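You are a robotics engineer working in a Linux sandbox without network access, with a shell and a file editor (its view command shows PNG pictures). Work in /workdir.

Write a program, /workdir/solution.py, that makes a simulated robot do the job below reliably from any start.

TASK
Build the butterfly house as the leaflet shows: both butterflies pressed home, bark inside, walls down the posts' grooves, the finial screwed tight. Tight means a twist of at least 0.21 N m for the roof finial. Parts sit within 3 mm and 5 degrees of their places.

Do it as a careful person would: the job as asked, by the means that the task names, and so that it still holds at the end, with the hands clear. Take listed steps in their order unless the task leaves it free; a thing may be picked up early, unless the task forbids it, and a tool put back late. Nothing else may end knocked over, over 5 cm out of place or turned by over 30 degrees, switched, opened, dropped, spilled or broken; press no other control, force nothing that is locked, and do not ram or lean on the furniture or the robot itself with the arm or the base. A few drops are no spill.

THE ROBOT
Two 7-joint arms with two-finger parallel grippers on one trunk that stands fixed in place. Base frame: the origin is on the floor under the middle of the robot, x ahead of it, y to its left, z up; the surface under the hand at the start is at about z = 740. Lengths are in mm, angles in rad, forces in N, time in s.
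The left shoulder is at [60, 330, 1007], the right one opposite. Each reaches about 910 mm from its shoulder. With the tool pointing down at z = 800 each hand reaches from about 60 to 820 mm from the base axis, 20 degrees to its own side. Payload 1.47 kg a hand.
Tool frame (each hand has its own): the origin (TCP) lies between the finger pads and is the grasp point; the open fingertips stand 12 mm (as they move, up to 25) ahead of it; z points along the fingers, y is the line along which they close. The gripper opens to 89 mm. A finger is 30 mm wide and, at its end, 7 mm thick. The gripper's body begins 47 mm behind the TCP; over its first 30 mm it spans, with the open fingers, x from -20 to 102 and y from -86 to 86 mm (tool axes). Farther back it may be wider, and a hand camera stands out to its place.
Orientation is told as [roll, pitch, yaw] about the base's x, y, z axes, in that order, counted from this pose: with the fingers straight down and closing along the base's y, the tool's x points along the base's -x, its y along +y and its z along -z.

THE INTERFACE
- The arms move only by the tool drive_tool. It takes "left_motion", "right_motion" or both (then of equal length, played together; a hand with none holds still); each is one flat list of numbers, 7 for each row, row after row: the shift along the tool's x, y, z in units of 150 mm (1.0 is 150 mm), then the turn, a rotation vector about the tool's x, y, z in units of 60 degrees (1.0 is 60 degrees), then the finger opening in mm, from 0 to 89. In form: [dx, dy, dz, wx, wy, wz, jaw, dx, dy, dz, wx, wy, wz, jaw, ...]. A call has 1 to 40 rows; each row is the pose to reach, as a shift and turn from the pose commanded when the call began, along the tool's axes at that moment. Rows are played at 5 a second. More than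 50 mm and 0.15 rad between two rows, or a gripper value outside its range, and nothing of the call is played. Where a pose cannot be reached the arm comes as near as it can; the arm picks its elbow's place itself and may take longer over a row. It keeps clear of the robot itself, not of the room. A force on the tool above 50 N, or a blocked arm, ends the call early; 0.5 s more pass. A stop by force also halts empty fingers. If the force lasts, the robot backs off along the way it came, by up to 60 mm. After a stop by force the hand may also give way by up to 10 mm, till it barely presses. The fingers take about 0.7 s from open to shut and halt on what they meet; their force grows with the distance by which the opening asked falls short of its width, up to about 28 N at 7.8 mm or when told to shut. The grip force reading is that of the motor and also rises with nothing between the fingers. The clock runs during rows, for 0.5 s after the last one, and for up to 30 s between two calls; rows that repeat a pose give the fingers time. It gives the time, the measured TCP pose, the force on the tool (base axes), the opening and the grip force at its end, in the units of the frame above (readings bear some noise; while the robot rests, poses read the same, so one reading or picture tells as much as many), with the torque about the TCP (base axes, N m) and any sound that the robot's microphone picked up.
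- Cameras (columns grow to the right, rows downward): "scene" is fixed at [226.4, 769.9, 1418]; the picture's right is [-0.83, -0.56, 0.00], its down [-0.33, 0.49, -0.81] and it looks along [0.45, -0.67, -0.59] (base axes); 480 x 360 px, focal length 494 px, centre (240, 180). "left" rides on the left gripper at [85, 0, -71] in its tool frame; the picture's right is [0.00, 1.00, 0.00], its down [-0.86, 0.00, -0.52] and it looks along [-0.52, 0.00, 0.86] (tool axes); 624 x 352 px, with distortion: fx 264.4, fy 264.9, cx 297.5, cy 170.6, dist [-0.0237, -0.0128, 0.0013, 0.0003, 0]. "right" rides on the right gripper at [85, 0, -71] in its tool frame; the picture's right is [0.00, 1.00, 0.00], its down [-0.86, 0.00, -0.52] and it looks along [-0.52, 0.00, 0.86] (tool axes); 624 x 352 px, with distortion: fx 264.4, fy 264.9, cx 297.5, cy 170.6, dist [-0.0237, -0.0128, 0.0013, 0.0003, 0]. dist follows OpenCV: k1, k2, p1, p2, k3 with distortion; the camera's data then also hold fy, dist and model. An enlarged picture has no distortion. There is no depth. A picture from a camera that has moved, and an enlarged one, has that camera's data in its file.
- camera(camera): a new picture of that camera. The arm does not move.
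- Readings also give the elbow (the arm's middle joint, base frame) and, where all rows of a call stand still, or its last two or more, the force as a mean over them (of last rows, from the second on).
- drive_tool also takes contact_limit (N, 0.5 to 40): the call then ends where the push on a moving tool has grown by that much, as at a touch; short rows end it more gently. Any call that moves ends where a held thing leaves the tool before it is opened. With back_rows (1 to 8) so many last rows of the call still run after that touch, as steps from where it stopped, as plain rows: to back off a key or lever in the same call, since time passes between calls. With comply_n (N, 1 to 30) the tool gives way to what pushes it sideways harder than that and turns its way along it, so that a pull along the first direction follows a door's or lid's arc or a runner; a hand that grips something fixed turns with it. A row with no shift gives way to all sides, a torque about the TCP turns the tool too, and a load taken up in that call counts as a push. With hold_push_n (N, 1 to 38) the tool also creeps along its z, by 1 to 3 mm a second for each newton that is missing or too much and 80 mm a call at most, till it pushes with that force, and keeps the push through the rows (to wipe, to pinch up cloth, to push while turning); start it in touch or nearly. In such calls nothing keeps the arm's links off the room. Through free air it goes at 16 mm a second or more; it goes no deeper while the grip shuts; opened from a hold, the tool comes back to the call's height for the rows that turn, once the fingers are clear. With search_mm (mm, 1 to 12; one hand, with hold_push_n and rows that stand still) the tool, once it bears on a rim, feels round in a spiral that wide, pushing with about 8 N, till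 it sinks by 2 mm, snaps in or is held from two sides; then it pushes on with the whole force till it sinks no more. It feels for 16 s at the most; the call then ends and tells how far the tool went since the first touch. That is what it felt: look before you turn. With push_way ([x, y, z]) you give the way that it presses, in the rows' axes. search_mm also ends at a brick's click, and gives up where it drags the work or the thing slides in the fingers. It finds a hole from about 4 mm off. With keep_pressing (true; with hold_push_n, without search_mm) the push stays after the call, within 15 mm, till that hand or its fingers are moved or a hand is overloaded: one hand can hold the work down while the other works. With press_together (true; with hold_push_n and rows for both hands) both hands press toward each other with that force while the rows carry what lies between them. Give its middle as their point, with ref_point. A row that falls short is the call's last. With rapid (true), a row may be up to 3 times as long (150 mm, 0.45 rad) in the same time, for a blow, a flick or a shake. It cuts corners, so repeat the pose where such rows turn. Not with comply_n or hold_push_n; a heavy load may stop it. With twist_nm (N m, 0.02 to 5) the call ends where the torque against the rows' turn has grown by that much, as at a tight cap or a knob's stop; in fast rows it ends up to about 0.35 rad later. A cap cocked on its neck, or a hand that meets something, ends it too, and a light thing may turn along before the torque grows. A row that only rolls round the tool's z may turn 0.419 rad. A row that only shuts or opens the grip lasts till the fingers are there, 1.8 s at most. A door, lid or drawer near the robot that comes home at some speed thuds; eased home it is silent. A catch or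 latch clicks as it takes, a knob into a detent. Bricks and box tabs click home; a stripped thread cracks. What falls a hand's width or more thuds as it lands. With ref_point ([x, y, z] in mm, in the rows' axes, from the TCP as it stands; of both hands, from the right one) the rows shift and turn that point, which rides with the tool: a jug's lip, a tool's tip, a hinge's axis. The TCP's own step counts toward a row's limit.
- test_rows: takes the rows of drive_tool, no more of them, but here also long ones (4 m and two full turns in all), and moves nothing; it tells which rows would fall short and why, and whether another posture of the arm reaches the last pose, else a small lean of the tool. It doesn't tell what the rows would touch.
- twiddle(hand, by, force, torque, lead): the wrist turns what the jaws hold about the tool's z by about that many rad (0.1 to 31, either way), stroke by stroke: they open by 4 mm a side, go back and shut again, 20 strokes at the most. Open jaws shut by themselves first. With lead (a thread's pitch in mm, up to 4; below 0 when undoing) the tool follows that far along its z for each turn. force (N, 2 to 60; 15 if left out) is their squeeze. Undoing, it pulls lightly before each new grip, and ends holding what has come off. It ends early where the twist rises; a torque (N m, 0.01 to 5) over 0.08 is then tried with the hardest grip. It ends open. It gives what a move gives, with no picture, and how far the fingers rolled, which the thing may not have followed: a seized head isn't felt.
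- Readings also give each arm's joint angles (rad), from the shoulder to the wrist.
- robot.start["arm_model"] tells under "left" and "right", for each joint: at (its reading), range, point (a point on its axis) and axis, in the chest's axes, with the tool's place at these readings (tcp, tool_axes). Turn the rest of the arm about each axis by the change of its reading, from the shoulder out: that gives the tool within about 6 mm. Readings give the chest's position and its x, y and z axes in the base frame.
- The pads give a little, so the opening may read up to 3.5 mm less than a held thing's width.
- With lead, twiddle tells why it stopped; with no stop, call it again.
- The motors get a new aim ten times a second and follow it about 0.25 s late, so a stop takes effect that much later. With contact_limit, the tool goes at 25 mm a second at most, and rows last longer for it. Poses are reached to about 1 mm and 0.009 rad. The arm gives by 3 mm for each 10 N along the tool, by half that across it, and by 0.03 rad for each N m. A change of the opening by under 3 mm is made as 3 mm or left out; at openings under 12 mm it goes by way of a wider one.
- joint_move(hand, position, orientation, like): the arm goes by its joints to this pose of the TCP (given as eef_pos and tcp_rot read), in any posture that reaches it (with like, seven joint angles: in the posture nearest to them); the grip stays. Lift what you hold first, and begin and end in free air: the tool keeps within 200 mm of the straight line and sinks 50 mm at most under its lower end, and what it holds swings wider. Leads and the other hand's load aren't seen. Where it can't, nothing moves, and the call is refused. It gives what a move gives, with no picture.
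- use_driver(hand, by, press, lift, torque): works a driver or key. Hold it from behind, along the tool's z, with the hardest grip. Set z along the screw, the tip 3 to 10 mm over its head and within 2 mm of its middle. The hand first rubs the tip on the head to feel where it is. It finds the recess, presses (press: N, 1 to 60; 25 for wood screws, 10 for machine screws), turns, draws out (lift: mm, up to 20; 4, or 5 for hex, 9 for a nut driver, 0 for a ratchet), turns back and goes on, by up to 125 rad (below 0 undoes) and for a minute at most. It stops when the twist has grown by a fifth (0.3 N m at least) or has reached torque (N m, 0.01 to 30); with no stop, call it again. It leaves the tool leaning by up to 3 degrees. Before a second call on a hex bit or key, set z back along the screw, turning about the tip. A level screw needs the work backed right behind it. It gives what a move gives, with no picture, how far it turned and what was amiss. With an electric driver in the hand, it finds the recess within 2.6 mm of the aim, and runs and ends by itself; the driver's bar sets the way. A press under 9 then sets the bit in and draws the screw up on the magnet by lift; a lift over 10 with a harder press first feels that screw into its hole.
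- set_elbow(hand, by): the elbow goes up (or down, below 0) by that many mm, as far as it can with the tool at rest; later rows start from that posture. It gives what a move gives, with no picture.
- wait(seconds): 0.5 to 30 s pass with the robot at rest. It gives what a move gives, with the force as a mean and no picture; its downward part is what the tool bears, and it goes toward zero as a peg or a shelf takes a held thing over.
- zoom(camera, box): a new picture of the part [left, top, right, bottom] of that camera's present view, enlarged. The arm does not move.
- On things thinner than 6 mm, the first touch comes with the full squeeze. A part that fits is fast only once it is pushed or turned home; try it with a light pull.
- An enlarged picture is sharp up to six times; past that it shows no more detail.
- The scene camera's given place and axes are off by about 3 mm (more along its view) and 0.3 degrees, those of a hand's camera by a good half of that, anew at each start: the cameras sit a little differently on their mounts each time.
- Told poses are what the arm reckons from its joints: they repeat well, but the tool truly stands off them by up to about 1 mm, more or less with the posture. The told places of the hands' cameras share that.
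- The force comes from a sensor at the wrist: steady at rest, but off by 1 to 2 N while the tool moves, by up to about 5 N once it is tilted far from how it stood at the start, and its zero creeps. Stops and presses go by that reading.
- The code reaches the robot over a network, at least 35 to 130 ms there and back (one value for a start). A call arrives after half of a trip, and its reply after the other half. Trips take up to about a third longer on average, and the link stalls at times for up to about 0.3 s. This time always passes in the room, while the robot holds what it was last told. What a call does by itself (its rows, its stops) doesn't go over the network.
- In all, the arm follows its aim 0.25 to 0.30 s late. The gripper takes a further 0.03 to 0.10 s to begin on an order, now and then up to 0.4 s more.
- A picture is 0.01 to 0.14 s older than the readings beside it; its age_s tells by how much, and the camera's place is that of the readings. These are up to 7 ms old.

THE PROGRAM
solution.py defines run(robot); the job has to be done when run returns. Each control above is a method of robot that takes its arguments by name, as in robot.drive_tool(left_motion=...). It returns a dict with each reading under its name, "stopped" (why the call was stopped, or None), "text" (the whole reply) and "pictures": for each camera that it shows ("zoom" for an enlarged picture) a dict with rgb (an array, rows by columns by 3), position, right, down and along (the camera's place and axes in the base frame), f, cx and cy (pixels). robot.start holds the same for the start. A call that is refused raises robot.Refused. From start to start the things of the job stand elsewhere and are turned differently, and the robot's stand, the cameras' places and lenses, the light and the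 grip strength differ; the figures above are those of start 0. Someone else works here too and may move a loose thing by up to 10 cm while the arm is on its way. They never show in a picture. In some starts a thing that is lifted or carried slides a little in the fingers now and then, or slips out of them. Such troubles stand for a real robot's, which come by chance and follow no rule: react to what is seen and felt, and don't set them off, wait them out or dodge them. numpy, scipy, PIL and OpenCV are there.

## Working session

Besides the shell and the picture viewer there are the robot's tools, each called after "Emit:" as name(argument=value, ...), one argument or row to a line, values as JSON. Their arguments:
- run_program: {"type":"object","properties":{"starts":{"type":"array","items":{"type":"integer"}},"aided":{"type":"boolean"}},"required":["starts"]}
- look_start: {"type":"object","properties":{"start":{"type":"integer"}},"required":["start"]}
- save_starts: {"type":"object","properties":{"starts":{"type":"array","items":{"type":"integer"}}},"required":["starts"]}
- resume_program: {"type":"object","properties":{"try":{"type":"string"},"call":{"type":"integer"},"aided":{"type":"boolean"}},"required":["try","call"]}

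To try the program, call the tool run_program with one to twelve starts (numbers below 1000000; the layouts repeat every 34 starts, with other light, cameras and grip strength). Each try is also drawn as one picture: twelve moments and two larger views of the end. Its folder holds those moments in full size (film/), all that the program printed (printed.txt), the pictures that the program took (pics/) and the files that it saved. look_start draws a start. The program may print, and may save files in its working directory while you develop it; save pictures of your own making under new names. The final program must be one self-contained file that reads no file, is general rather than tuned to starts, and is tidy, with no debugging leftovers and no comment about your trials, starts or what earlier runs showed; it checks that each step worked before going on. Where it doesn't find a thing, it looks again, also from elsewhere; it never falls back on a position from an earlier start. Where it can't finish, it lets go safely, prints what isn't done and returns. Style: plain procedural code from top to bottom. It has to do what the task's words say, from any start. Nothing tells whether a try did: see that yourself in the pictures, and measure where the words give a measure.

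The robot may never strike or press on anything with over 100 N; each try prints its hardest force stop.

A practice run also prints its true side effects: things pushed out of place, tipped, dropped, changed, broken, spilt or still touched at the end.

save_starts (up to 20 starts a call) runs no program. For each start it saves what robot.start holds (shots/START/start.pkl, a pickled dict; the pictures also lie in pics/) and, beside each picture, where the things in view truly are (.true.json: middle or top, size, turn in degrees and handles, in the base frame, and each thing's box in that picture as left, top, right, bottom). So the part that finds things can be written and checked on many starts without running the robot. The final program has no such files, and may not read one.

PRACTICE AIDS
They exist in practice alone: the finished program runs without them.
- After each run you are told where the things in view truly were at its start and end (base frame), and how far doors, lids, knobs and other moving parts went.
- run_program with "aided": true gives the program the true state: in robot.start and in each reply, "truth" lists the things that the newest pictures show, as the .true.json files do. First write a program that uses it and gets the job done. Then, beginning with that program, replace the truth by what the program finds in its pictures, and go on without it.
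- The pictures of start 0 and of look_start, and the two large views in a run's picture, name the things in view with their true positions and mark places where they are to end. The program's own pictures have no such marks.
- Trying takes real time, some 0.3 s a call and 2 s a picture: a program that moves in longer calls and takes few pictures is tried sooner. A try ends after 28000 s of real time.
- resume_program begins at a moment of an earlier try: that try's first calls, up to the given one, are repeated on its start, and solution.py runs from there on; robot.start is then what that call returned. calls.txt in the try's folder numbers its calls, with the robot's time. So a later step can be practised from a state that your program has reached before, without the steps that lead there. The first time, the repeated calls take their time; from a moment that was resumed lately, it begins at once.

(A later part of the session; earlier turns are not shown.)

```bash
cd /workdir && cat src/c_fit.py src/d_robot.py
```

```text
# ---------------------------------------------------------------- fitting a model to the edges in pictures

FINEST = 0.17


def project(view, points):
    """Pixels and depths of points."""
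    d = at(view["from base"], points)
    depth = np.maximum(d[..., 2], 1.0)
    return d[..., :2] / depth[..., None] * view["f"] + view["centre"], d[..., 2]


def in_picture(view, pixels, border=0):
    height, width = view["rgb"].shape[:2]
    return (pixels >= border).all(-1) & (pixels[..., 0] <= width - 1 - border) & (pixels[..., 1] <= height - 1 - border)


def hidden(points, eye, blockers):
    """Which points have a solid between them and the eye. A blocker is (solids, pose, how far it is widened)."""
    covered = np.zeros(len(points), bool)
    for solids, T, widen in blockers:
        start, end = at(inv(T), points), at(inv(T), eye)
        way = end - start
        for piece in solids:
            middle = (piece["low"] + piece["high"]) / 2
            nearest = np.clip(((middle - start) * way).sum(1) / (way * way).sum(1), 0, 1)
            near = ~covered & (norm(start + nearest[:, None] * way - middle) < norm(piece["high"] - middle) + widen + 1)
            if near.any():
                planes = piece["planes"]
                offset = start[near] @ planes[:, :3].T + planes[:, 3] - widen
                rate = way[near] @ planes[:, :3].T
                t = -offset / np.where(np.abs(rate) < 1e-9, 1e-9, rate)
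                enter, leave = np.where(rate <= -1e-9, t, 0).max(1), np.where(rate > -1e-9, t, 1).min(1)
                covered[near] = np.maximum(enter, 0) < np.minimum(leave, 1)
    return covered


def visible_edges(model, T, view, blockers, most=350):
    """Edge points that a view should show: their places, pixels, normals in the picture and lengths.

    Lengths in the picture count in steps of one pixel, or of FINEST mm where that is more; a normal is one step long."""
    eye = view["eye"]
    sight = at(inv(T), eye) - model["edge"]
    outline = ((sight * model["n1"]).sum(1) > 0) != ((sight * model["n2"]).sum(1) > 0)
    use = outline | ~model["smooth"]
    points = at(T, model["edge"][use])
    pixels, depth = project(view, points)
    step = np.maximum(1, FINEST * view["f"] / depth.clip(30))
    along = project(view, at(T, (model["edge"] + model["along"])[use]))[0] - pixels
    length = norm(along) / step * ((depth > 30) & in_picture(view, pixels, 4))
    spacing = max(3.0, length.sum() / (2 * most))
    count = np.diff(np.floor(np.cumsum(np.r_[0, length]) / spacing))
    index = np.flatnonzero(count)
    index = index[~hidden(points[index], eye, [(model["solids"], T, -0.12)] + blockers)]
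    normals = unit(along[index]) @ np.array([[0, 1], [-1, 0]]) * step[index, None]
    return points[index], pixels[index], normals, count[index] * spacing


def pixel_rates(view, points, normals, about):
    """How far each point moves along its normal in the picture for a shift and a turn about a point."""
    d, normals = at(view["from base"], points), normals / norm(normals)[:, None] ** 2
    rate = np.c_[normals, -(normals * d[:, :2]).sum(1) / d[:, 2]] * (view["f"] / d[:, 2:]) @ view["from base"][:3, :3]
    return np.c_[rate, np.cross(points - about, rate)]


def edge_peaks(view, pixels, normals, reach):
    """The changes of colour met along each normal: their offsets in steps and their strengths (0 to 1)."""
    offsets = np.arange(-reach - 2, reach + 3, dtype=float)
    line = pixels[:, None] + offsets[:, None] * normals[:, None]
    across = (normals @ np.array([[0, 1], [-1, 0]]))[:, None]
    profile = sum(cv2.remap(view["smooth"], (line + k * across).astype(np.float32), None, cv2.INTER_LINEAR,
                            borderMode=cv2.BORDER_REPLICATE) for k in (-1.5, 0, 1.5)) / 3
    slope = norm(profile[:, 2:] - profile[:, :-2]) / 2
    before, here, after = slope[:, :-2], slope[:, 1:-1], slope[:, 2:]
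    contrast = here / (1.5 + 0.018 * profile[:, 2:-2].mean(-1))
    strength = contrast ** 2 / (1 + contrast ** 2) * ((here > before) & (here >= after))
    for k in (2, 3):
        wider = np.pad(here, ((0, 0), (k, k)))
        strength *= here > 0.3 * np.maximum(wider[:, :-2 * k], wider[:, 2 * k:])
    where = offsets[2:-2] + 0.5 * (after - before) / np.maximum(2 * here - before - after, 1e-6) * (strength > 0)
    best = np.argsort(-strength, axis=1)[:, :min(8, reach + 1)]
    return np.take_along_axis(where, best, 1), np.take_along_axis(strength, best, 1)


def doubt(shift, tilt, yaw, height=None):
    """Standard errors of a pose in the base's axes (mm and degrees), as a matrix."""
    return np.diag([shift, shift, shift if height is None else height, tilt * DEG, tilt * DEG, yaw * DEG])


def search_edges(rates, where, strength, weight, start, spread):
    """A random search, narrowing down, for the step that brings the most edge points onto peaks."""
    centre, root = start, np.eye(len(start)) * spread
    reach = int(np.abs(where).max()) + 2
    grid = np.arange(-reach, reach + 0.1, 0.5)
    rows = np.arange(len(rates))[:, None]
    for _ in range(7):
        blur = np.clip(0.35 * np.median(norm(rates @ root)), 1.2, 6)
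        table = (strength[..., None] * np.exp(-0.5 * ((where[..., None] - grid) / blur) ** 2)).max(1)
        table = (table - table.mean(1, keepdims=True) * min(1, reach / blur / 8)) * weight[:, None]
        tries = centre + RNG.normal(size=(700, len(start))) @ root.T
        tries[0] = centre
        cell = np.clip(np.rint((rates @ (tries - start).T + reach) * 2).astype(int), 0, len(grid) - 1)
        score = table[rows, cell].sum(0) / weight.sum() - 0.004 * (tries ** 2).sum(1)
        elite = tries[np.argsort(-score)[:40]]
        centre = elite[:10].mean(0)
        root = np.linalg.cholesky((elite - centre).T @ (elite - centre) / 40 + 1e-8 * np.eye(len(start)))
    return centre


def settle(rates, where, strength, weight, start, states, blurs):
    """Draws each state's edge points onto their nearest peaks. Returns the states, their information and their matches."""
    for blur in blurs:
        miss = where - ((states - start) @ rates.T)[..., None]
        likely = strength * np.exp(-0.5 * (miss / blur) ** 2)
        miss = np.take_along_axis(miss, likely.argmax(2)[..., None], 2)[..., 0]
        trust = likely.max(2) * weight / 12
        information = (trust[:, None] * rates.T) @ rates + np.eye(len(start))
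        states = states + np.linalg.solve(information, ((trust * miss) @ rates - states)[..., None])[..., 0]
    miss = where - ((states - start) @ rates.T)[..., None]
    return states, information, (strength * np.exp(-0.5 * (miss / 1.2) ** 2)).max(2) @ weight / weight.sum()


def hop(rates, where, strength, weight, start, centre):
    """The best of the states that are met along the least certain directions."""
    loose = np.linalg.eigh((rates.T * weight) @ rates)[1][:, :2].T
    tries = np.r_[[start], centre + np.multiply.outer(np.linspace(-2.4, 2.4, 21), loose).reshape(-1, len(start))]
    states, _, matches = settle(rates, where, strength, weight, start, tries, (4, 2.5, 1.5, 1.2))
    return states[(matches - 0.004 * (states ** 2).sum(1)).argmax()]


def fit_edges(model, T0, errors, views, blockers, about=None, searches=1):
    """The pose near T0, within its standard errors, at which the model's edges lie on those in the views.

    Views from other arm postures than the last one's get a small shift of their own. Returns the pose, the share
    of the edges found, and the standard errors that remain."""
    about = at(T0, model["middle"]) if about is None else about
    stands = [s for s in dict.fromkeys(v["stand"] for v in views) if s != views[-1]["stand"]]
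    state = np.zeros(6 + 3 * len(stands))
    result = dict(pose=T0, match=0.0, errors=errors, about=about, length=0.0)
    stages = [1.0, 0.5][:searches] + [None, None]
    for number, spread in enumerate(stages):
        step = errors @ state[:6]
        T = shifted(turned(T0, step[3:], about), step[:3])
        rates, where, strength, weight = [], [], [], []
        for view in views:
            own = slice(6 + 3 * stands.index(view["stand"]), 9 + 3 * stands.index(view["stand"])) \
                if view["stand"] in stands else None
            slack = np.hypot(0.6, 0.003 * norm(view["eye"] - about))
            nudge = slack * state[own] if own else np.zeros(3)
            points, pixels, normals, length = visible_edges(model, shifted(T, nudge), view, blockers + view["blockers"])
            if len(points) < 5:
                continue
            rate = pixel_rates(view, points, normals, about + step[:3])
            full = np.zeros((len(points), len(state)))
            full[:, :6] = rate @ errors
            if own:
                full[:, own] = slack * rate[:, :3]
            reach = int(np.clip(2.5 * spread * np.percentile(norm(full), 80), 7, 70)) if spread else 7
            peaks = edge_peaks(view, pixels, normals, reach)
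            for store, value in zip((rates, where, strength, weight), (full, *peaks, length)):
                store.append(value)
        if not rates:
            return result
        rates, where, strength, weight = map(np.concatenate, (rates, where, strength, weight))
        start = state
        if spread:
            few = [values[::1 + len(rates) // 400] for values in (rates, where, strength, weight)]
            state = hop(*few, start, search_edges(*few, start, spread))
        blurs = (2.0, 1.5, 1.2, 1.0) if number < len(stages) - 1 else (1.0, 0.8, 0.7, 0.7)
        (state,), (information,), (match,) = settle(rates, where, strength, weight, start, state[None], blurs)
    step = errors @ state[:6]
    left = errors @ np.linalg.cholesky(np.linalg.inv(information)[:6, :6])
    return dict(pose=shifted(turned(T0, step[3:], about), step[:3]), match=match, errors=left, about=about + step[:3],
                length=weight.sum())


def error_at(fit, point):
    """The standard error of a fit at a point, along the base's axes."""
    return norm(fit["errors"][:3] + np.cross(fit["errors"][3:].T, point - fit["about"]).T)


def make_view(picture, stand, correction=(0, 0, 0)):
    """A picture with its camera's pose; the correction is a shift of the camera along its own axes."""
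    axes = np.array([picture["right"], picture["down"], picture["along"]], float).T
    axes = Rotation.from_matrix(axes).as_matrix()
    eye = picture["position"] + axes @ correction
    rgb = np.asarray(picture["rgb"])
    return dict(rgb=rgb, smooth=cv2.GaussianBlur(rgb.astype(np.float32), (0, 0), 0.7), f=picture["f"], stand=stand,
                centre=np.array([picture["cx"], picture["cy"]]) - 0.5, eye=eye, blockers=[],
                **{"from base": inv(pose(eye, axes))})


# ---------------------------------------------------------------- moving and looking

OTHER = {"left": "right", "right": "left"}
ABOVE_ALL = TABLE + 270


class Trouble(Exception):
    """A step did not go as meant."""


def order(control, **arguments):
    try:
        reply = getattr(NOW["robot"], control)(**arguments)
    except NOW["robot"].Refused as refusal:
        raise Trouble(f"{control} was refused: {refusal}")
    NOW["read"].update(reply)
    NOW["heard"] += str(reply.get("heard", ""))
    NOW["at rest"] = control in ("wait", "zoom")
    return reply


def rest():
    """Lets the arms come to rest, before they look or measure."""
    if not NOW["at rest"]:
        order("wait", seconds=0.5)


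def reading(hand, name):
    return np.array(NOW["read"][f"{hand}_{name}"], float)


def tool(hand):
    return pose(reading(hand, "eef_pos"), Rotation.from_euler("xyz", reading(hand, "tcp_rot")).as_matrix() @ DOWN)


def play(hand, poses, **options):
    """Moves the tool through poses, one to a row. Tells whether it got to the last one without a stop."""
    for first in range(0, len(poses), 20):
        part = poses[first:first + 20]
        steps = [inv(NOW["aim"][hand]) @ T for T in part]
        rows = [float(v) for step in steps for v in (*step[:3, 3] / 150, *rotvec(step) / (60 * DEG), NOW["gap"][hand])]
        reply = order("drive_tool", **{hand + "_motion": rows}, **options)
        distance, angle = apart(tool(hand), part[-1])
        if reply["stopped"] or distance > 3.5 or angle > 2 or "hold_push_n" in options:
            NOW["aim"][hand] = tool(hand)
            return False
        NOW["aim"][hand] = part[-1]
    return True


def glide(hand, goal, speed=120, **options):
    """Moves the tool straight to a pose. Tells whether it got there without a stop."""
    start = NOW["aim"][hand]
    step = inv(start) @ goal
    count = int(max(norm(step[:3, 3]) / (speed / 5), norm(rotvec(step)) / 0.12)) + 1
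    return play(hand, [start @ pose(step[:3, 3] * k / count, rot(rotvec(step) * k / count)) for k in range(1, count + 1)],
                **options)


def steer(hand, goal, **options):
    """Moves the tool so that it will read this pose."""
    return glide(hand, goal @ inv(tool(hand)) @ NOW["aim"][hand], **options)


def set_gap(hand, gap):
    NOW["gap"][hand] = gap
    order("drive_tool", **{hand + "_motion": [0.0] * 6 + [float(gap)]})


def load_balls(thing, grip, down):
    """The balls of a held thing in the tool's frame: as it is held, and as it would hang after a slide or a swing."""
    balls = np.concatenate([part_balls(thing["kind"])] + [placed(t["seat"], part_balls(t["kind"])) for t in members(thing)])
    loose = [shifted(grip, 15 * down)]
    if thing["kind"] == "floor":
        loose += [turned(grip @ yawed(spun), swung * DEG * Y, 12 * Z) for swung, spun in ((7, 7), (-7, -7))]
    return [placed(grip, balls), np.concatenate([placed(T, balls) for T in loose])]


def rider_groups(hand):
    """The balls that ride on a tool: the gripper's and those of its load."""
    thing = load(hand)
    return [gripper_balls(round(float(reading(hand, "finger_gap")) / 4) * 4, True)] \
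        + (load_balls(thing, thing["grip"], -tool(hand)[2, :3]) if thing else [])


def riders(hand, groups=3):
    return np.concatenate(rider_groups(hand)[:groups])


def sway_of(thing):
    """By how many degrees a thing may tilt on its way."""
    return 10 if members(thing) else 12 if thing["kind"] == "floor" else 40


def arm_at(hand, q):
    """An arm in a posture, as things that the other one has to keep clear of."""
    frames = forward(hand, q)
    return [dict(kind=kind, pose=frames[k]) for kind, k in (("hand", 7), ("wrist", 7), ("forearm", 4))]


def arm_things(hand):
    """The same for an arm as it stands, with its load."""
    thing = load(hand)
    return arm_at(hand, reading(hand, "joint angles")) + ([dict(thing, pose=tool(hand) @ thing["grip"])] if thing else [])


def within_range(balls, thing):
    """Which balls could meet a thing if someone had moved it."""
    near = np.zeros(balls.shape[:-1], bool)
    for piece in SHAPES[thing["kind"]]["solids"]:
        points = at(thing["pose"], piece["points"])
        centre = points[:, :2].mean(0)
        near |= (norm(balls[..., :2] - centre) < norm(points[:, :2] - centre).max() + 100) \
            & (balls[..., 2] - balls[..., 3] < points[:, 2].max() + 10)
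    return near


def swing(hand, q):
    """Takes an arm to a posture by its joints. Tells whether it got there."""
    T = forward(hand, q)[7]
    reply = order("joint_move", hand=hand, position=T[:3, 3].tolist(), like=q.tolist(),
                  orientation=Rotation.from_matrix(T[:3, :3] @ DOWN).as_euler("xyz").tolist())
    arrived = not reply["stopped"] and apart(tool(hand), T)[0] < 5
    NOW["aim"][hand] = T if arrived else tool(hand)
    return arrived


def travel(hand, goal):
    """Takes an arm to a posture, around whatever stands in the way.

    In free air an empty hand goes by its joints. Near things it first makes sure that they still stand there, and
    it feels its way down."""
    things = [t for t in obstacles() if t["kind"] != "leaflet"]
    unknown = [dict(kind="haze", pose=np.eye(4))] if lost() and lowest(hand) > ABOVE_ALL - 15 else []
    way = find_way(hand, reading(hand, "joint angles"), goal, rider_groups(hand), obstacles() + arm_things(OTHER[hand]) + unknown,
                   load(hand) and sway_of(load(hand)))
    if way is None:
        raise Trouble("there is no free way")
    for a, b in zip(way, way[1:]):
        tools = forward(hand, np.linspace(a, b, 21))[7]
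        count = int(20 * max(max(d / 24, angle / 6) for d, angle in map(apart, tools, tools[1:]))) + 1
        Q = np.linspace(a, b, count + 1)
        tools = forward(hand, Q)[7]
        balls = placed(tools, riders(hand))
        near = np.array([within_range(balls[1:], t) for t in things] + [balls[1:, :, 2] < TABLE + 50])
        sinking = ((balls[:-1, :, 2] - balls[1:, :, 2]) * near.any(0)).max(1) > 3
        care = np.where(sinking, 2, near.any((0, 2)) | bool(load(hand)))
        for level, run in itertools.groupby(range(count), care.__getitem__):
            run = list(run)
            for part in np.array_split(run, len(run) // 9 + 1 if level else int(np.abs(b - a).max() * len(run) / count / 1.7) + 1):
                if norm(tools[part[-1] + 1, :2, 3] - tool(hand)[:2, 3]) > 30:
                    check_ahead(hand, [t for t, close in zip(things, near) if t["kind"] in BIG and close[part].any()])
                if not (play(hand, tools[part + 1], **dict(contact_limit=10) if level == 2 else {}) if level
                        else swing(hand, Q[part[-1] + 1])):
                    if level == 2 and clearance(placed(tool(hand), riders(hand)), things) > 0:
                        steer(hand, tools[part[0]], speed=60)
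                    raise Trouble("the arm stopped on its way")
    if np.abs(reading(hand, "joint angles") - goal).max() > 0.3 and clearance(placed(tool(hand), riders(hand)), things) > 12:
        swing(hand, goal)


def go_to(hand, T):
    way = reach(hand, [T], obstacles() + arm_things(OTHER[hand]))
    if way is None:
        raise Trouble("a pose is out of reach")
    travel(hand, way[0][0])


def lowest(hand):
    return placed(tool(hand), riders(hand, 2))[:, 2].min()


def rise(hand):
    """Takes a hand up above everything on the bench."""
    if lowest(hand) < ABOVE_ALL:
        q = follow(hand, reading(hand, "joint angles")[None], shifted(tool(hand), (ABOVE_ALL + 15 - lowest(hand)) * Z))
        if np.isfinite(q).all():
            with contextlib.suppress(Trouble):
                travel(hand, q[0])


def leaning(place, heading, lean, roll=0):
    """A tool pose that points down and leans toward a heading; with no roll the camera is on the near side."""
    return pose(place, rot(Z * heading * DEG) @ rot(-Y * lean * DEG) @ DOWN @ rot(Z * roll * DEG))


def facing(place, point):
    """A tool pose from which the camera sees a point well above the fingers."""
    x, y, z = np.subtract(point, place)
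    return leaning(place, np.arctan2(y, x) / DEG, np.clip(np.arctan2(np.hypot(x, y) + 90, -z) / DEG - 27, 0, 48))


def park(hand, watched=(570, 0, 800)):
    """Takes a hand out of the other one's way, with its camera toward a point."""
    T = facing((420, SIDE[hand] * 490, 1130), watched)
    distance, angle = apart(tool(hand), T)
    if distance > 10 or angle > 12:
        go_to(hand, T)


def arm_blockers(hand):
    return [(gripper_solids(round(float(reading(hand, "finger_gap")))), tool(hand), 2.0)] \
        + [(SHAPES[t["kind"]]["solids"], t["pose"], 0.0) for t in arm_things(hand)[1:3]]


def blockers(*but):
    """What may hide these things from a camera: the other things, wherever they stand or are held."""
    return [(SHAPES[t["kind"]]["solids"], t["pose"], -0.1 if any(t is b["base"] for b in but) else 1.0)
            for t in obstacles(*but) if t["kind"] != "leaflet"] \
        + [(SHAPES[t["kind"]]["solids"], tool(t["held"]) @ t["grip"], 2.0)
           for t in NOW["things"] if t["held"] and not any(t is b for b in but)]


def take_view(hand, box):
    rest()
    picture = order("zoom", camera=hand, box=[float(v) for v in box])["pictures"]["zoom"]
    view = make_view(picture, (hand, *np.rint(NOW["aim"][hand][:3, 3] / 20)), NOW["mount"][hand])
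    view.update(hand=hand, tool=tool(hand), gap=float(reading(hand, "finger_gap")))
    view["blockers"] = [(gripper_solids(round(view["gap"]))[:-3], view["tool"], 1.5), *arm_blockers(OTHER[hand])]
    return view


def zoom(hand, points, margin=1.2):
    """An enlarged view from a hand's camera that holds these points."""
    lens = NOW["robot"].start["pictures"][hand]
    size = np.array(lens["rgb"].shape[1::-1], float)
    rays = at(inv(tool(hand) @ CAMERA), points)
    least = min(max(1 / 12, lens["f"] / rays[:, 2].clip(10).mean() / 16), 1 / 2)
    rays = (rays[:, :2] / np.maximum(rays[:, 2:], 10)).clip((-1.3, -0.75), (1.3, 0.75))
    r2 = (rays ** 2).sum(1, keepdims=True)
    pixels = rays * (1 + lens["dist"][0] * r2 + lens["dist"][1] * r2 ** 2) * lens["f"] + (lens["cx"], lens["cy"])
    half = size * np.clip((np.ptp(pixels, axis=0) / size).max() * margin / 2, least, 1 / 2)
    middle = ((pixels.min(0) + pixels.max(0)) / 2).clip(half, size - half)
    return take_view(hand, np.r_[middle - half, middle + half])


def mount_error(view):
    """How far a hand's camera sits off its told place, along its own axes, from the rims of the finger pads."""
    half, tip = view["gap"] / 2, tip_reach(view["gap"]) - 0.7
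    pads = shape([box((-15, 13), (side * half, side * (half + 0.1)), (tip - 28, tip)) for side in (-1, 1)], step=0.5)
    x, y, z = pads["edge"].T
    rims = (np.abs(y) < half + 0.01) & ((z > tip - 0.01) | (x < -14.99))
    pads.update({key: pads[key][rims] for key in EDGE_DATA})
    fit = fit_edges(pads, view["tool"], doubt(2.5, 0.02, 0.02), [dict(view, blockers=[])], [], view["eye"], 2)
    return view["from base"][:3, :3] @ (view["tool"] - fit["pose"])[:3, 3] if fit["match"] > 0.6 else None
```

```bash
cd /workdir && cat src/e_find.py src/f_plan.py
```

```text
# ---------------------------------------------------------------- finding things

# Brightness, red less green and green less blue (logarithms, counted from the bench's wood), and their spreads.
TINTS = {"wood": (-0.08, -0.01, 0, 0.3, 0.03, 0.04), "ivory": (0.1, -0.11, -0.16, 0.35, 0.04, 0.06),
         "slate": (-0.5, -0.22, -0.25, 0.3, 0.04, 0.04), "pink": (-0.45, 0.41, -0.34, 0.3, 0.08, 0.07),
         "teal": (-0.75, -0.75, -0.12, 0.4, 0.2, 0.08), "yellow": (-0.4, 0.1, 0.9, 0.3, 0.08, 0.3),
         "cedar": (-0.35, 0.25, 0.19, 0.25, 0.05, 0.06), "red": (-0.66, 0.87, -0.07, 0.3, 0.16, 0.08),
         "brown": (-1.2, 0.17, 0.05, 0.4, 0.09, 0.07), "copper": (-0.6, 0.52, 0.45, 0.6, 0.17, 0.22),
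         "green": (-0.68, -0.7, 0.45, 0.35, 0.25, 0.17), "navy": (-0.8, -0.33, -0.7, 0.45, 0.18, 0.25),
         "black": (-1.4, -0.05, -0.1, 0.45, 0.08, 0.14)}
# How much each tint speaks for a colour that is made up of several.
MIXES = {"orange": dict(copper=1, cedar=1, black=0.5, brown=0.5, navy=-2), "black": dict(black=1, brown=0.7),
         "blue": dict(navy=1, slate=0.5, black=0.5, copper=-2, cedar=-1), "pine": dict(wood=0, ivory=0, cedar=0),
         "copper": dict(copper=1, cedar=0.7, red=0.5, brown=0.3), "brown": dict(brown=1, black=0.3),
         "ivory": dict(ivory=1, wood=-0.1)}
BEARINGS = np.array([(np.sqrt(1 - z * z) * np.cos(2.4 * k), np.sqrt(1 - z * z) * np.sin(2.4 * k), z)
                     for k, z in enumerate(np.linspace(-0.997, 0.997, 300))])
# Where the hands look from: x, y to the hand's own side, heading and lean.
STATIONS = ((575, 230, 0, 28), (500, 160, 35, 30), (640, 400, -25, 30), (690, 170, 0, 38), (480, 330, -10, 12))


def backdrop(view, known):
    """For each pixel, the depth and the colour of what is known to be there."""
    height, width = view["rgb"].shape[:2]
    grid = np.stack(np.meshgrid(np.arange(0.5, width, 2), np.arange(0.5, height, 2)), -1)
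    rays = np.dstack([(grid - view["centre"]) / view["f"], np.ones(grid.shape[:2])]) @ view["from base"][:3, :3]
    x, y, _ = (view["eye"] + rays * (TABLE - view["eye"][2]) / np.minimum(rays[..., 2:], -0.01)).transpose(2, 0, 1)
    depth, colour = np.full(x.shape, 5000.0), np.where((x > 400) & (x < LEAFLET) & (np.abs(y) < 560), "wood", "ivory").astype(object)
    for solids, T, widen in known + view["blockers"]:
        for piece in solids:
            pixels, ahead = project(view, at(T, piece["points"]))
            (left, top), (right, bottom) = (np.array([pixels.min(0) - 8, pixels.max(0) + 10]) / 2).clip(0, width).astype(int)
            patch = np.s_[top:bottom, left:right]
            if ahead.max() > 1 and rays[patch].size:
                normals = piece["planes"][:, :3] @ T[:3, :3].T
                rate = rays[patch] @ normals.T + 1e-9
                t = (1.5 - piece["planes"][:, 3] - normals @ (view["eye"] - T[:3, 3])) / rate
                enter, leave = np.where(rate < 0, t, 0).max(-1), np.where(rate > 0, t, 5000).min(-1)
                hit = (enter < leave) & (enter < depth[patch]) & (leave > 15)
                depth[patch][hit], colour[patch][hit] = enter[hit], piece["colour"]
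    return (np.repeat(np.repeat(v, 2, 0), 2, 1)[:height, :width] for v in (depth, colour))


def evidence(view, colours, known):
    """For each colour a map that is 1 where the picture shows it unlooked for and -1 where it shows the backdrop."""
    if "shares" not in view:
        log = np.log((view["smooth"] + 10) / (NOW["wood"][view["hand"]] + 10)).astype(np.float32)
        tint = np.stack([log.mean(-1), log[..., 0] - log[..., 1], log[..., 1] - log[..., 2]], -1)
        likely = {name: (1 + (((tint - np.float32(v[:3])) / np.float32(v[3:])) ** 2).sum(-1) / 6) ** -5 / np.prod(v[3:])
                  for name, v in TINTS.items()}
        total = sum(likely.values()) + 0.3
        view["shares"] = {name: value / total for name, value in likely.items()}
    depth, behind = backdrop(view, known)
    masks = {name: np.zeros(depth.shape, bool) for name in TINTS}
    for colour in set(behind[::2, ::2].ravel()):
        for name, weight in MIXES.get(colour, {colour: 1}).items():
            if name in TINTS and weight >= 0.5:
                masks[name] |= behind == colour
    maps = []
    for colour in colours:
        mix = MIXES.get(colour, {colour: 1})
        maps.append(-0.3 + sum(share * (0.3 + np.where(masks[name], min(0, mix.get(name, -1)), mix.get(name, -0.3)))
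                               for name, share in view["shares"].items()))
    return np.pad(np.array(maps), ((0, 0), (1, 1), (1, 1))), np.pad(depth, 1)


def colour_scorer(model, views, known):
    """A function that tells for poses how much of a thing's colour they account for, and how purely; and the pixels
    of its rarest colour, as rays, with the points of the model that have that colour."""
    few = slice(None, None, len(model["skin"]) // 200 + 1)
    skin, normal, area = (model[key][few] for key in ("skin", "normal", "area"))
    colours, index = np.unique(model["colour"][few], return_inverse=True)
    sights = [(view, *evidence(view, colours, known)) for view in views]
    if "bare" not in model:
        covered = hidden(np.tile(skin, (len(BEARINGS), 1)), np.repeat(BEARINGS * 2000, len(skin), 0), [(model["solids"], np.eye(4), -0.1)])
        model["bare"] = ~covered.reshape(len(BEARINGS), -1) | (BEARINGS @ normal.T < 0.02)

    def score(poses):
        R, place = poses[:, :3, :3], poses[:, None, :3, 3]
        points, total, seen = skin @ R.transpose(0, 2, 1) + place, 0, area.sum() / 50
        for view, maps, depths in sights:
            pixels, depth = project(view, points)
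            x, y = np.rint(pixels + 1).clip(0, np.array(depths.shape[::-1]) - 1).astype(int).transpose(2, 0, 1)
            toward = unit((view["eye"] - place) @ R - skin)
            weight = (toward * normal).sum(-1).clip(0) * area * (depth < depths[y, x] + 6) \
                * model["bare"][(toward.mean(1) @ BEARINGS.T).argmax(1)]
            total, seen = total + (maps[index, y, x] * weight).sum(1), seen + weight.sum(1)
        return total / (area.sum() / 4 * len(views)), total / seen

    counts = sum((maps > 0.5).sum((1, 2)) for _, maps, _ in sights) + 1e9 * (np.bincount(index) < 0.1 * len(index))
    key = np.where(counts < 8, np.inf, counts).argmin()
    rays = []
    for view, maps, _ in sights:
        pixels = np.argwhere(maps[key] > 0.5)[:, ::-1] - 1
        ways = np.c_[(pixels - view["centre"]) / view["f"], np.ones(len(pixels))] @ view["from base"][:3, :3]
        rays.append(np.c_[np.tile(view["eye"], (len(ways), 1)), ways][ways[:, 2] < -0.1])
    return score, np.concatenate(rays), skin[index == key]


def on_rays(rays, heights):
    return rays[:, :3] + rays[:, 3:] * ((heights - rays[:, 2]) / rays[:, 5])[:, None]


def seats_for(thing):
    """The seats of racks and house that a part could be in: each with its base and its pose there."""
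    seats = [(rack, T) for rack in things_of(*SEATS) for kinds, T in SEATS[rack["kind"]] if thing["kind"] in kinds]
    seats += [(things_of("floor")[0], T) for step in STEPS for kind, T, _ in step if kind == thing["kind"]]
    return [(base, T) for base, T in seats if base["pose"] is not None
            and all(t is thing or norm((t["seat"] - T)[:3, 3]) > 8 for t in members(base))]


def nearness(thing, points):
    """How near points are (0 to 1) to where a thing was lost."""
    return 0 if thing["was"] is None else np.exp(-(norm((points - thing["was"][:3, 3])[..., :2]) / 180) ** 2)


def candidates(thing, model, views, known):
    """Likely poses of a thing, the best first: its score, the pose, and whether it rests flat or in a seat."""
    kind, middle = thing["kind"], model["middle"]
    score, rays, skin = colour_scorer(model, views, known)
    poses = [base["pose"] @ T @ yawed(yaw) for base, T in seats_for(thing) for yaw in range(0, 360, 20 if kind in BUTTERFLIES else 360)]
    found = [(score(T[None])[0][0] + 0.05, T, True) for T in poses]
    spots = on_rays(rays, TABLE + 25)
    cell, crowd = np.unique(np.rint(spots[:, :2] / model["size"] * 3), axis=0, return_inverse=True, return_counts=True)[1:]
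    chance = (spots[:, 0] > 350) * (spots[:, 0] < LEAFLET - 6) * (np.abs(spots[:, 1]) < 850) \
        * np.minimum(1, 25 / crowd[cell.ravel()]) * (1 + 4 * nearness(thing, spots))
    rests = [resting(kind, *rest)[:3, :3] for rest in RESTS.get(kind, ((0, 0),))]
    classes = [([rest], True) for rest in rests] + [(rests + [np.eye(3)], False)] * (kind not in SEATS and (kind != "floor" or "grasp" in thing))
    corners = model["corners"][::len(model["corners"]) // 100 + 1]
    others = obstacles(thing, *members(thing)) * (kind not in SEATS)
    for turns, flat in classes if chance.any() else ():
        count = 1200 if flat else 3000
        tilt = RNG.normal(size=(count, 3)) * (0.45, 0.2, 0) * (RNG.random((count, 3)) < 0.7) * (not flat)
        R = spin(2, RNG.uniform(-np.pi, np.pi, count)) @ rot(tilt) @ RNG.choice(turns, count)
        height = TABLE - (R[:, 2] @ corners.T).min(1) + 20 * (RNG.random(count) < 0.3) * (not flat)
        points = np.einsum("nij,nj->ni", R, RNG.choice(skin, count))
        tries = np.tile(np.eye(4), (count, 1, 1))
        tries[:, :3, :3] = R
        tries[:, :3, 3] = on_rays(rays[RNG.choice(len(rays), count, p=chance / chance.sum())], height + points[:, 2]) - points
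        scores = score(tries)[0] - 9 * (clearance(placed(tries, np.r_[middle, 0][None]), others, 1.0, -np.inf) < 0)
        for _ in range(4):
            best = tries[scores.argmax()]
            scores[(norm(tries[:, :3, :3] @ middle + tries[:, :3, 3] - at(best, middle)) < 0.3 * model["size"])
                   & ((tries[:, :3, :3] * best[:3, :3]).sum((1, 2)) > 2.4)] = -9
            for shrink in (1, 0.6, 0.35, 0.2) if flat else (1, 0.7, 0.5, 0.35, 0.25, 0.15, 0.1):
                steps = RNG.normal(size=(80, 6)) * shrink * (np.arange(80) > 0)[:, None] \
                    * np.r_[0.08 * model["size"] * np.array([1, 1, not flat]), 0.22 * np.array([not flat, not flat, 1])]
                near = np.tile(best, (80, 1, 1))
                near[:, :3, :3] = rot(steps[:, 3:]) @ best[:3, :3]
                near[:, :3, 3] = at(best, middle) + steps[:, :3] - near[:, :3, :3] @ middle
                near[:, 2, 3] = np.maximum(near[:, 2, 3], TABLE - (near[:, 2, :3] @ corners.T).min(1))
                rated = score(near)[0]
                best = near[rated.argmax()]
            room = clearance(placed(best, part_balls(kind)), others, 20.0, -np.inf)
            if room > -9 and (flat or room < 12) and at(best, middle)[0] < LEAFLET:
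                found.append((rated.max() * (1 + 0.3 * nearness(thing, at(best, middle))) - 0.06 * (not flat), best, flat))
    return sorted(found, key=lambda c: -c[0])


def twins(kind, T):
    """The poses that look nearly the same as this one."""
    poses = [T]
    if kind in ("floor", "bark rack"):
        poses.append(T @ turned(np.eye(4), Z * np.pi, SHAPES[kind]["middle"]))
    if kind == "post rack":
        poses += [T @ pose((x, 0, 0)) for x in (-50, 50)]
    if kind == "post":
        poses += [T @ yawed(yaw) for yaw in (90, 180, 270)]
    if T[2, 2] < 0.8 and kind in ("post", "cup", "side wall", "front wall"):
        poses += [upended(kind, U) for U in poses]
    return poses


def sees(hand, point):
    x, y, z = at(inv(tool(hand) @ CAMERA), point)
    return abs(x) < z and -0.6 * z < y < 0.6 * z and not hidden(point[None], at(tool(hand), CAMERA[:3, 3]), arm_blockers(OTHER[hand]))[0]


def close_views(hand, kind, T):
    """An enlarged view of a thing and, if it is tall, one of its top."""
    corners = SHAPES[kind]["corners"]
    views = [zoom(hand, at(T, np.r_[corners, corners + 150 * Z * (kind in SEATS)]), 1.15 + 25 / SHAPES[kind]["size"])]
    if kind in LONG:
        views.append(zoom(hand, at(T, corners[corners[:, 2] > corners[:, 2].max() - 12]), 1.7))
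    return views


def loose_errors(model, T, shift):
    """Standard errors for a thing that may lie in any way: each turn moves its skin by about as much as the shift."""
    skin = model["skin"] - model["middle"]
    radii = np.sqrt((skin ** 2).sum(1).mean() - (skin ** 2).mean(0))
    return np.kron(np.eye(2), T[:3, :3]) @ np.diag(np.r_[[shift] * 3, np.minimum(shift / radii, 0.25)])


def level_errors(thing, model, T, shift):
    """Standard errors for a thing that rests flat or in a seat."""
    tilt = 0.25 if thing["kind"] in BIG else 1.5 if T[2, 2] > 0.9 or thing["kind"] not in SMALL else 4
    return doubt(shift, tilt, min(12, 130 * shift / model["size"]), 1.0)


def best_fit(fits):
    """Of rival fits, the one that accounts for most edges."""
    return max(fits, key=lambda fit: (fit["match"] - 0.3) * fit["length"] ** 0.5)


def has_its_colour(thing, T, views, known):
    """Whether a thing's colour is there, more than that of its like."""
    family = next((kinds for kinds in (WALLS, BUTTERFLIES) if thing["kind"] in kinds), ())
    purity = {kind: colour_scorer(SHAPES[kind], views, known)[0](T[None])[1][0] for kind in {thing["kind"], *family}}
    return purity[thing["kind"]] >= max(0.3 if thing["kind"] == "cup" else -0.1, *purity.values())


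def settle_in(thing, T):
    """Notes a thing's pose, and the seat that it is in; unless another thing takes up that room."""
    for base, seat in seats_for(thing):
        off = at(inv(base["pose"] @ seat), alike(thing["kind"], T, base["pose"] @ seat)[:3, 3])
        highest = 125 if thing["kind"] in WALLS and base["kind"] == "floor" else 13
        if norm(off[:2]) < 6 and -7 < off[2] < highest and abs(T[2, 2]) > 0.98:
            return seat_in(thing, base, alike(thing["kind"], T, base["pose"] @ seat) if T[2, 2] < 0 else T)
    if thing["kind"] in SEATS or clearance(placed(T, part_balls(thing["kind"])), obstacles(thing, *members(thing), *things_of("leaflet")), 1.0) > -7:
        seat_in(thing, None, T)


def find(thing, views):
    """Looks for a thing in overviews from where the hands stand, and checks the likely places in enlarged views."""
    kind, model, known = thing["kind"], model_of(thing), blockers(thing, *members(thing))
    ranked = candidates(thing, model, views, known)
    for _ in range(4):
        if thing["pose"] is not None or not ranked or ranked[0][0] < 0.08:
            return
        T = ranked[0][1]
        middle = at(T, model["middle"])
        hands = sorted((hand for hand in HANDS if sees(hand, middle)), key=lambda hand: -norm(tool(hand)[:3, 3] - middle))
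        close = [view for hand in hands for view in close_views(hand, kind, T)[:1 + (hand == hands[-1])]]
        here = [c for c in sorted(candidates(thing, model, close[:len(hands)], known) if close else (), key=lambda c: -c[0])
                if norm(at(c[1], model["middle"]) - middle) < 0.4 * model["size"]]
        here = [c for c in here if c[0] > 0.7 * here[0][0]][:6 if kind in SMALL else 2] + ranked[:1]
        ranked = [c for c in ranked if norm(at(c[1], model["middle"]) - middle) > 0.3 * model["size"]]
        if close:
< truncated lines 242-396 >
...        ((0, 1, 52), Y, 33.5, ((0, 12), (-20, 12), (20, 12), (-80, 6), (80, 6)))]),
}
TOPS = {**dict.fromkeys(BUTTERFLIES, 57.5), **dict.fromkeys(WALLS, 149)}
BACK_OFF = 60
RISE = 35
# Where the hands may meet, and how far they lean forward there.
MEETINGS = (((600, 0, 1090), 0), ((620, 0, 1090), 30), ((540, -100, 1070), 15), ((540, 100, 1070), 15), ((600, 0, 1140), 55))
ANYWHERE = dict(pose=pose((570, 0, TABLE)), place=dict(sunk=0), cost=50)


def odd_handles(kind):
    """Handles all over a long part, by which it can be picked up wherever it has fallen."""
    (half_x, half_y, length), handles = SHAPES[kind]["corners"].max(0), []
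    for axis, width, half in ((X, 2 * half_x, half_y), (Y, 2 * half_y, half_x)):
        inset = min(half, 10)
        for z, side in itertools.product(np.linspace(24, length - 18, 6), (1, -1) if kind == "post" else (1,)):
            leans = [(side * lean, (inset - 1.5 - 13 * abs(np.cos(lean * DEG))) / np.sin(lean * DEG)) for lean in (70, 90, 110)]
            leans += [(side * lean, 9) for lean in (50, 70, 90, 110, 130)]
            handles.append((z * Z - side * (half - inset) * np.cross(Z, axis), axis, width, leans))
        for z, ahead in ((length - 12, 0), (22, 180)):
            handles.append((z * Z, axis, width, [(ahead + lean, 6) for lean in (-30, 0, 30)]))
    return handles


@functools.cache
def grasps(kind, odd=False):
    """The ways to hold a part: the tool's pose in the part's frame, the openings, and how awkward that is."""
    found = []
    for centre, axis, width, leans in odd_handles(kind) if odd else HANDLES[kind]:
        for (lean, depth), side in itertools.product(leans, (1, -1)):
            if lean == 0 and side < 0 and kind in SYMMETRY:
                continue
            z = rot(axis * lean * DEG) @ -Z
            H = pose(centre + z * (depth - tip_reach(width)), np.c_[np.cross(side * axis, z), side * axis, z])
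            foot = at(inv(H @ CAMERA), (0, 0, 0))
            hidden_foot = abs(foot[1]) > 0.6 * foot[2] or unit(at(H, CAMERA[:3, 3]))[2] > np.cos(12 * DEG)
            awkward = 6 - depth / 4 + norm(centre - SHAPES[kind]["middle"]) / 50 if odd \
                else abs(lean) / 25 + 1.5 * hidden_foot + max(0, -depth) / 4
            found.append(dict(tool=H, width=width, open=min(89, round(width) + 14), lean=abs(lean), odd=odd,
                              number=(odd, len(found)), cost=awkward))
    return found


def held_grasp(thing):
    return dict(thing["grasp"], tool=inv(thing["grip"]))


def spot(kind, T, base, sunk, drops=(0,)):
    """A place for a part: its alike poses, what it sits in and how deep. Drops are heights to let it slide from."""
    turns = np.arange(0, 360, 360 / SYMMETRY.get(kind, 1))
    if len(turns) > 4 and abs(T[2, 2]) < 0.8:
        turns = np.add.outer((0, 180), (0, -12, 12, -24, 24)).ravel() - np.arctan2(T[2, 0], T[2, 1]) / DEG
    poses = [T @ yawed(turn) for turn in turns]
    if kind in ("bark", "back wall") and T[2, 2] < 0.8:
        poses += [upended(kind, U) for U in poses]
    return dict(poses=poses, base=base, sunk=sunk, drops=drops, cost=0)


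def origin(base):
    return base["pose"] if base else np.eye(4)


def present_pose(thing):
    return at_rest(thing)[0] if thing["kind"] in LONG and not (thing["base"] or thing["held"]) else thing["pose"]


def present_spot(thing):
    deep = thing["base"] is not None and thing["base"]["kind"] == "floor" and thing["kind"] in ("roof", "finial")
    return spot(thing["kind"], present_pose(thing), thing["base"], TABLE + 244 - thing["pose"][2, 3] if deep else 10)


def tool_path(grasp, T, rise):
    """The tool's poses at a part, backed off from it and raised with it."""
    U = T @ grasp["tool"]
    return [U, U @ pose((0, 0, -BACK_OFF)), shifted(U, rise * Z)]


def room_for(grasp, path, others):
    """The least room that the gripper has along such a path."""
    there, back, raised = path
    opened = np.array([shifted(there, k * (back - there)[:3, 3]) for k in (0, 0.3, 0.6, 1)])
    shut = np.array([shifted(there, k * (raised - there)[:3, 3]) for k in (0, 0.15, 0.5, 1)])
    room = clearance(placed(opened[0], gripper_balls(grasp["open"])), others, 6.0)
    if room > -3:
        room = min(clearance(placed(poses, gripper_balls(gap)), others, 6.0).min()
                   for poses, gap in ((opened, grasp["open"]), (shut, round(grasp["width"]))))
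    return room


def foot_of(kind, T):
    corners = SHAPES[kind]["corners"]
    return at(T, corners[corners[:, 2] < 15])


def way_at(thing, place, hand, grasp):
    """The best way for a hand to take or leave a part at a place with a grasp, or None."""
    others, ways = obstacles(thing, *members(thing)) + place.get("arm", []), []
    for T in place["poses"]:
        if (T @ grasp["tool"])[2, 2] > 0.2:
            continue
        for drop in place["drops"]:
            path = tool_path(grasp, shifted(T, drop * Z), place["sunk"] + RISE - drop)
            if not within_reach(hand, path):
                break
            room = room_for(grasp, path, others)
            if room > 0:
                arm = reach(hand, path, others)
                if arm:
                    mouth = foot_of(thing["kind"], shifted(T, (place["sunk"] + 10) * Z))[::3]
                    unseen = hidden(mouth, at(path[2], CAMERA[:3, 3]), blockers(thing)).mean() if place["base"] else 0
                    failures = sum(0.6 + 1.5 * (number == grasp["number"]) for used, number in thing["failed"] if used == hand)
                    ways.append(dict(hand=hand, grasp=grasp, pose=T, seat=inv(origin(place["base"])) @ T, drop=drop,
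                                     postures=arm[0], place=place,
                                     cost=arm[1] + grasp["cost"] / 2 + place["cost"] + 2 / (room + 1) + drop / 20
                                     + 2 * unseen + failures))
                break
    return cheapest(ways)


def cost(chain):
    """What a chain of ways to take and to leave a part costs, with the turns of the wrist between them."""
    return sum(way["cost"] for way in chain) + sum(abs(pick["postures"][2, 6] - drop["postures"][2, 6]) / 3
                                                   for pick, drop in zip(chain[::2], chain[1::2])
                                                   if "postures" in pick and "postures" in drop)


def cheapest(ways):
    return min(filter(None, ways), key=lambda way: way["cost"], default=None)


def is_free(thing, T, base):
    """Whether a part has room at this pose in a base."""
    others = [t for t in obstacles(thing, base) if t["base"] is not base]
    return clearance(placed(T, part_balls(thing["kind"])), others, 1.0, -np.inf) > 0 \
        and all(norm((t["pose"] - T)[:3, 3]) > 8 for t in members(base) if t is not thing)


def table_spots(thing, rest, others, count):
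    """The roomiest spots on the table for a part that rests in this way."""
    grid = np.array(list(itertools.product(range(470, 760, 25), range(-450, 451, 25), [TABLE])))
    balls = placed(np.array([shifted(rest, point) for point in grid]), part_balls(thing["kind"])[::3])
    room = clearance(balls, others, 75.0, -np.inf)
    merit = room - np.abs(grid[:, 1]) / 20 - np.abs(grid[:, 0] - 560) / 10
    merit[(room < 15) | (balls[..., 0].min(1) < 425)] = -np.inf
    for rank in range(count):
        if np.isfinite(merit.max()):
            best = grid[merit.argmax()]
            merit[norm(grid - best) < 105] = -np.inf
            yield dict(spot(thing["kind"], shifted(rest, best), None, 0), cost=rank / 12)


def standing_places(thing, *reserved):
    """Free seats in the racks and free spots on the table where a part can be stood and taken anew."""
    kind, places = thing["kind"], []
    yaws = range(0, 360, {"post": 90, **dict.fromkeys(BUTTERFLIES, 45)}.get(kind, 360))
    for rack in things_of(*SEATS):
        for kinds, seat in SEATS[rack["kind"]] if rack["pose"] is not None else ():
            if kind in kinds and is_free(thing, rack["pose"] @ seat, rack):
                places += [spot(kind, rack["pose"] @ seat @ yawed(yaw), rack, 20 - seat[2, 3]) for yaw in yaws]
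    if kind in ("cup", "finial", "roof"):
        places += table_spots(thing, np.eye(4), obstacles(thing) + list(reserved), 14)
    return places


def lying_places(thing, *reserved):
    """Free spots on the table where a part can be laid and taken anew."""
    kind, others = thing["kind"], obstacles(thing) + list(reserved)
    rests = [resting(kind, *rest) for rest in RESTS.get(kind, ()) if 0 < rest[0] < 180]
    rests = sorted(rests, key=lambda rest: -rest[2, :3] @ thing["pose"][2, :3])[:1]
    return [place for rest in rests for yaw in range(0, 360, 45) for place in table_spots(thing, yawed(yaw) @ rest, others, 3)]


def hand_over_ways(thing, giver, taker):
    """The way for one hand to hold out a part and the way for the other to take it, or None. The hands meet in a V."""
    (hand, grasp), (other, second) = giver, taker
    A, B = grasp["tool"], second["tool"]
    if hand == other or A[:3, 2] @ B[:3, 2] > 0.65 or A[:3, 2] @ B[:3, 2] < -0.7 \
            or clearance(placed(B, gripper_balls(second["open"], True)), [dict(kind="hand", pose=A)], 10.0, -np.inf) < 9:
        return None
    down, across = unit(A[:3, 2] + B[:3, 2]), unit(A[:3, 2] - B[:3, 2]) * SIDE[other]
    level = pose(turn=np.array([np.cross(down, across), across, -down])) @ pose(-(A + B)[:3, 3] / 2)
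    for place, lean in MEETINGS:
        T = pose(place, rot(-Y * lean * DEG)) @ level
        meeting = dict(spot(thing["kind"], T, None, -RISE), poses=[T], cost=1)
        if clearance(placed(T, part_balls(thing["kind"])), obstacles(thing), 50.0) > 35:
            offer = way_at(thing, meeting, hand, grasp)
            way = offer and way_at(thing, dict(meeting, arm=arm_at(hand, offer["postures"][0])), other, second)
            if way:
                return [offer, way]
    return None


def will_do(kind, grasp):
    """Whether a grasp serves for a part's last move: the finial is turned, a butterfly pressed."""
    if kind in BUTTERFLIES:
        return grasp["width"] == 33.5 and grasp["lean"] < 30
    return not grasp["odd"] and (kind != "finial" or grasp["tool"][2, 2] < -np.cos(4 * DEG))


def moves_to(thing, places):
    """All single moves that bring a part to one of these places."""
    picks = filter(None, (way_at(thing, present_spot(thing), hand, grasp) for hand in HANDS for grasp in grasps(thing["kind"])))
    return [(pick, drop) for pick in picks for place in places
            for drop in [way_at(thing, place, pick["hand"], pick["grasp"])] if drop]


def can_carry(thing, pick, drop):
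    """Whether a part and what sits in it have a free way from where they are taken to where they are left."""
    H = pick["grasp"]["tool"]
    groups = [gripper_balls(pick["grasp"]["open"], True)] + load_balls(thing, inv(H), -(pick["pose"] @ H)[2, :3])
    return find_way(pick["hand"], pick["postures"][2], drop["postures"][2], groups,
                    obstacles(thing, *members(thing)), sway_of(thing), 4) is not None


def route(thing, goal, effort):
    """The cheapest way to bring a part to its goal: a list of (way to take, way to leave).

    Effort 0 allows one move, and 1 up to four. With 2, a part that lies awkwardly is just put down anywhere else."""
    kind = thing["kind"]
    holds = [(hand, grasp) for hand in HANDS for grasp in grasps(kind)]
    fresh = range(len(holds))
    if thing["held"]:
        holds.append((thing["held"], held_grasp(thing)))
    elif effort and kind in LONG and not thing["base"]:
        holds += [(hand, grasp) for hand in HANDS for grasp in grasps(kind, True)]
    places = [present_spot(thing), goal]

    @functools.cache
    def way(place, hold):
        if place == 0 and thing["held"]:
            return dict(cost=0) if hold == len(holds) - 1 else None
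        return way_at(thing, places[place], *holds[hold])

    @functools.cache
    def numbers(means):
        first = len(places)
        places.extend(means(thing))
        return range(first, len(places))

    def extended(chains, wanted, means):
        longer = {}
        if means is hand_over_ways:
            for hold, before in itertools.product(wanted, sorted(chains, key=lambda hold: cost(chains[hold]))):
                if hold not in longer and (ways := hand_over_ways(thing, holds[before], holds[hold])):
                    longer[hold] = chains[before] + ways
            return longer
        for place in numbers(means):
            arrivals = [chain + [way(place, hold)] for hold, chain in chains.items() if way(place, hold)]
            for hold in wanted if arrivals else ():
                if way(place, hold):
                    chain = min(arrivals, key=cost) + [way(place, hold)]
                    longer[hold] = min(longer.get(hold, chain), chain, key=cost)
        return longer

    last = [hold for hold, (hand, grasp) in enumerate(holds)
            if will_do(kind, grasp) and thing["failed"].count((hand, grasp["number"])) < 2 and way(1, hold)]
    chains = {hold: [way(0, hold)] for hold in range(len(holds)) if last and way(0, hold)}
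    if effort == 2:
        return [(min(chains.values(), key=cost)[0], ANYWHERE)] if chains and not thing["base"] else []
    ends = {hold: chain for hold, chain in chains.items() if hold in last}
    all_means = (standing_places, hand_over_ways if kind in LONG else lying_places)
    unreached, last = [hold for hold in fresh if hold not in chains], [hold for hold in last if hold in fresh]
    for more in (2, 1, 0) if effort and last else ():
        chains = dict(sorted(chains.items(), key=lambda item: cost(item[1]))[:24])
        for means in all_means:
            ends = ends or extended(chains, last, means)
        if more and not ends:
            chains = {hold: chain for means in all_means[::-1] for hold, chain in extended(chains, unreached, means).items()}
            unreached = [hold for hold in unreached if hold not in chains]
    chain = min((chain + [way(1, hold)] for hold, chain in ends.items()), key=cost, default=[])
    return list(zip(chain[::2], chain[1::2]))


def ways_to_press(thing, home):
    """The ways in which a hand can push on a part's top with its shut fingertips; upright if it can, else leaning."""
    above = max(0, (thing["pose"] - home)[2, 3])
    for leans in ((0,), (20, -20)):
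        ways = []
        for lean, turn, hand in itertools.product(leans, range(0, 360, 30), HANDS):
            H = pose(TOPS[thing["kind"]] * Z, rot(X * lean * DEG) @ DOWN) @ pose((0, 6.6 * np.sign(lean), -tip_reach(0)))
            ways.append(way_at(thing, dict(spot(thing["kind"], home, None, above + 10), poses=[home @ yawed(turn)]), hand,
                               dict(tool=H, width=0, open=0, cost=0, number=None)))
        if any(ways):
            break
    return list(filter(None, ways))


def goal_for(seat, floor):
    kind, T, sunk = seat
    return spot(kind, floor["pose"] @ T, floor, sunk, (33, 39, 46, 56) if kind in WALLS else (0,))
```

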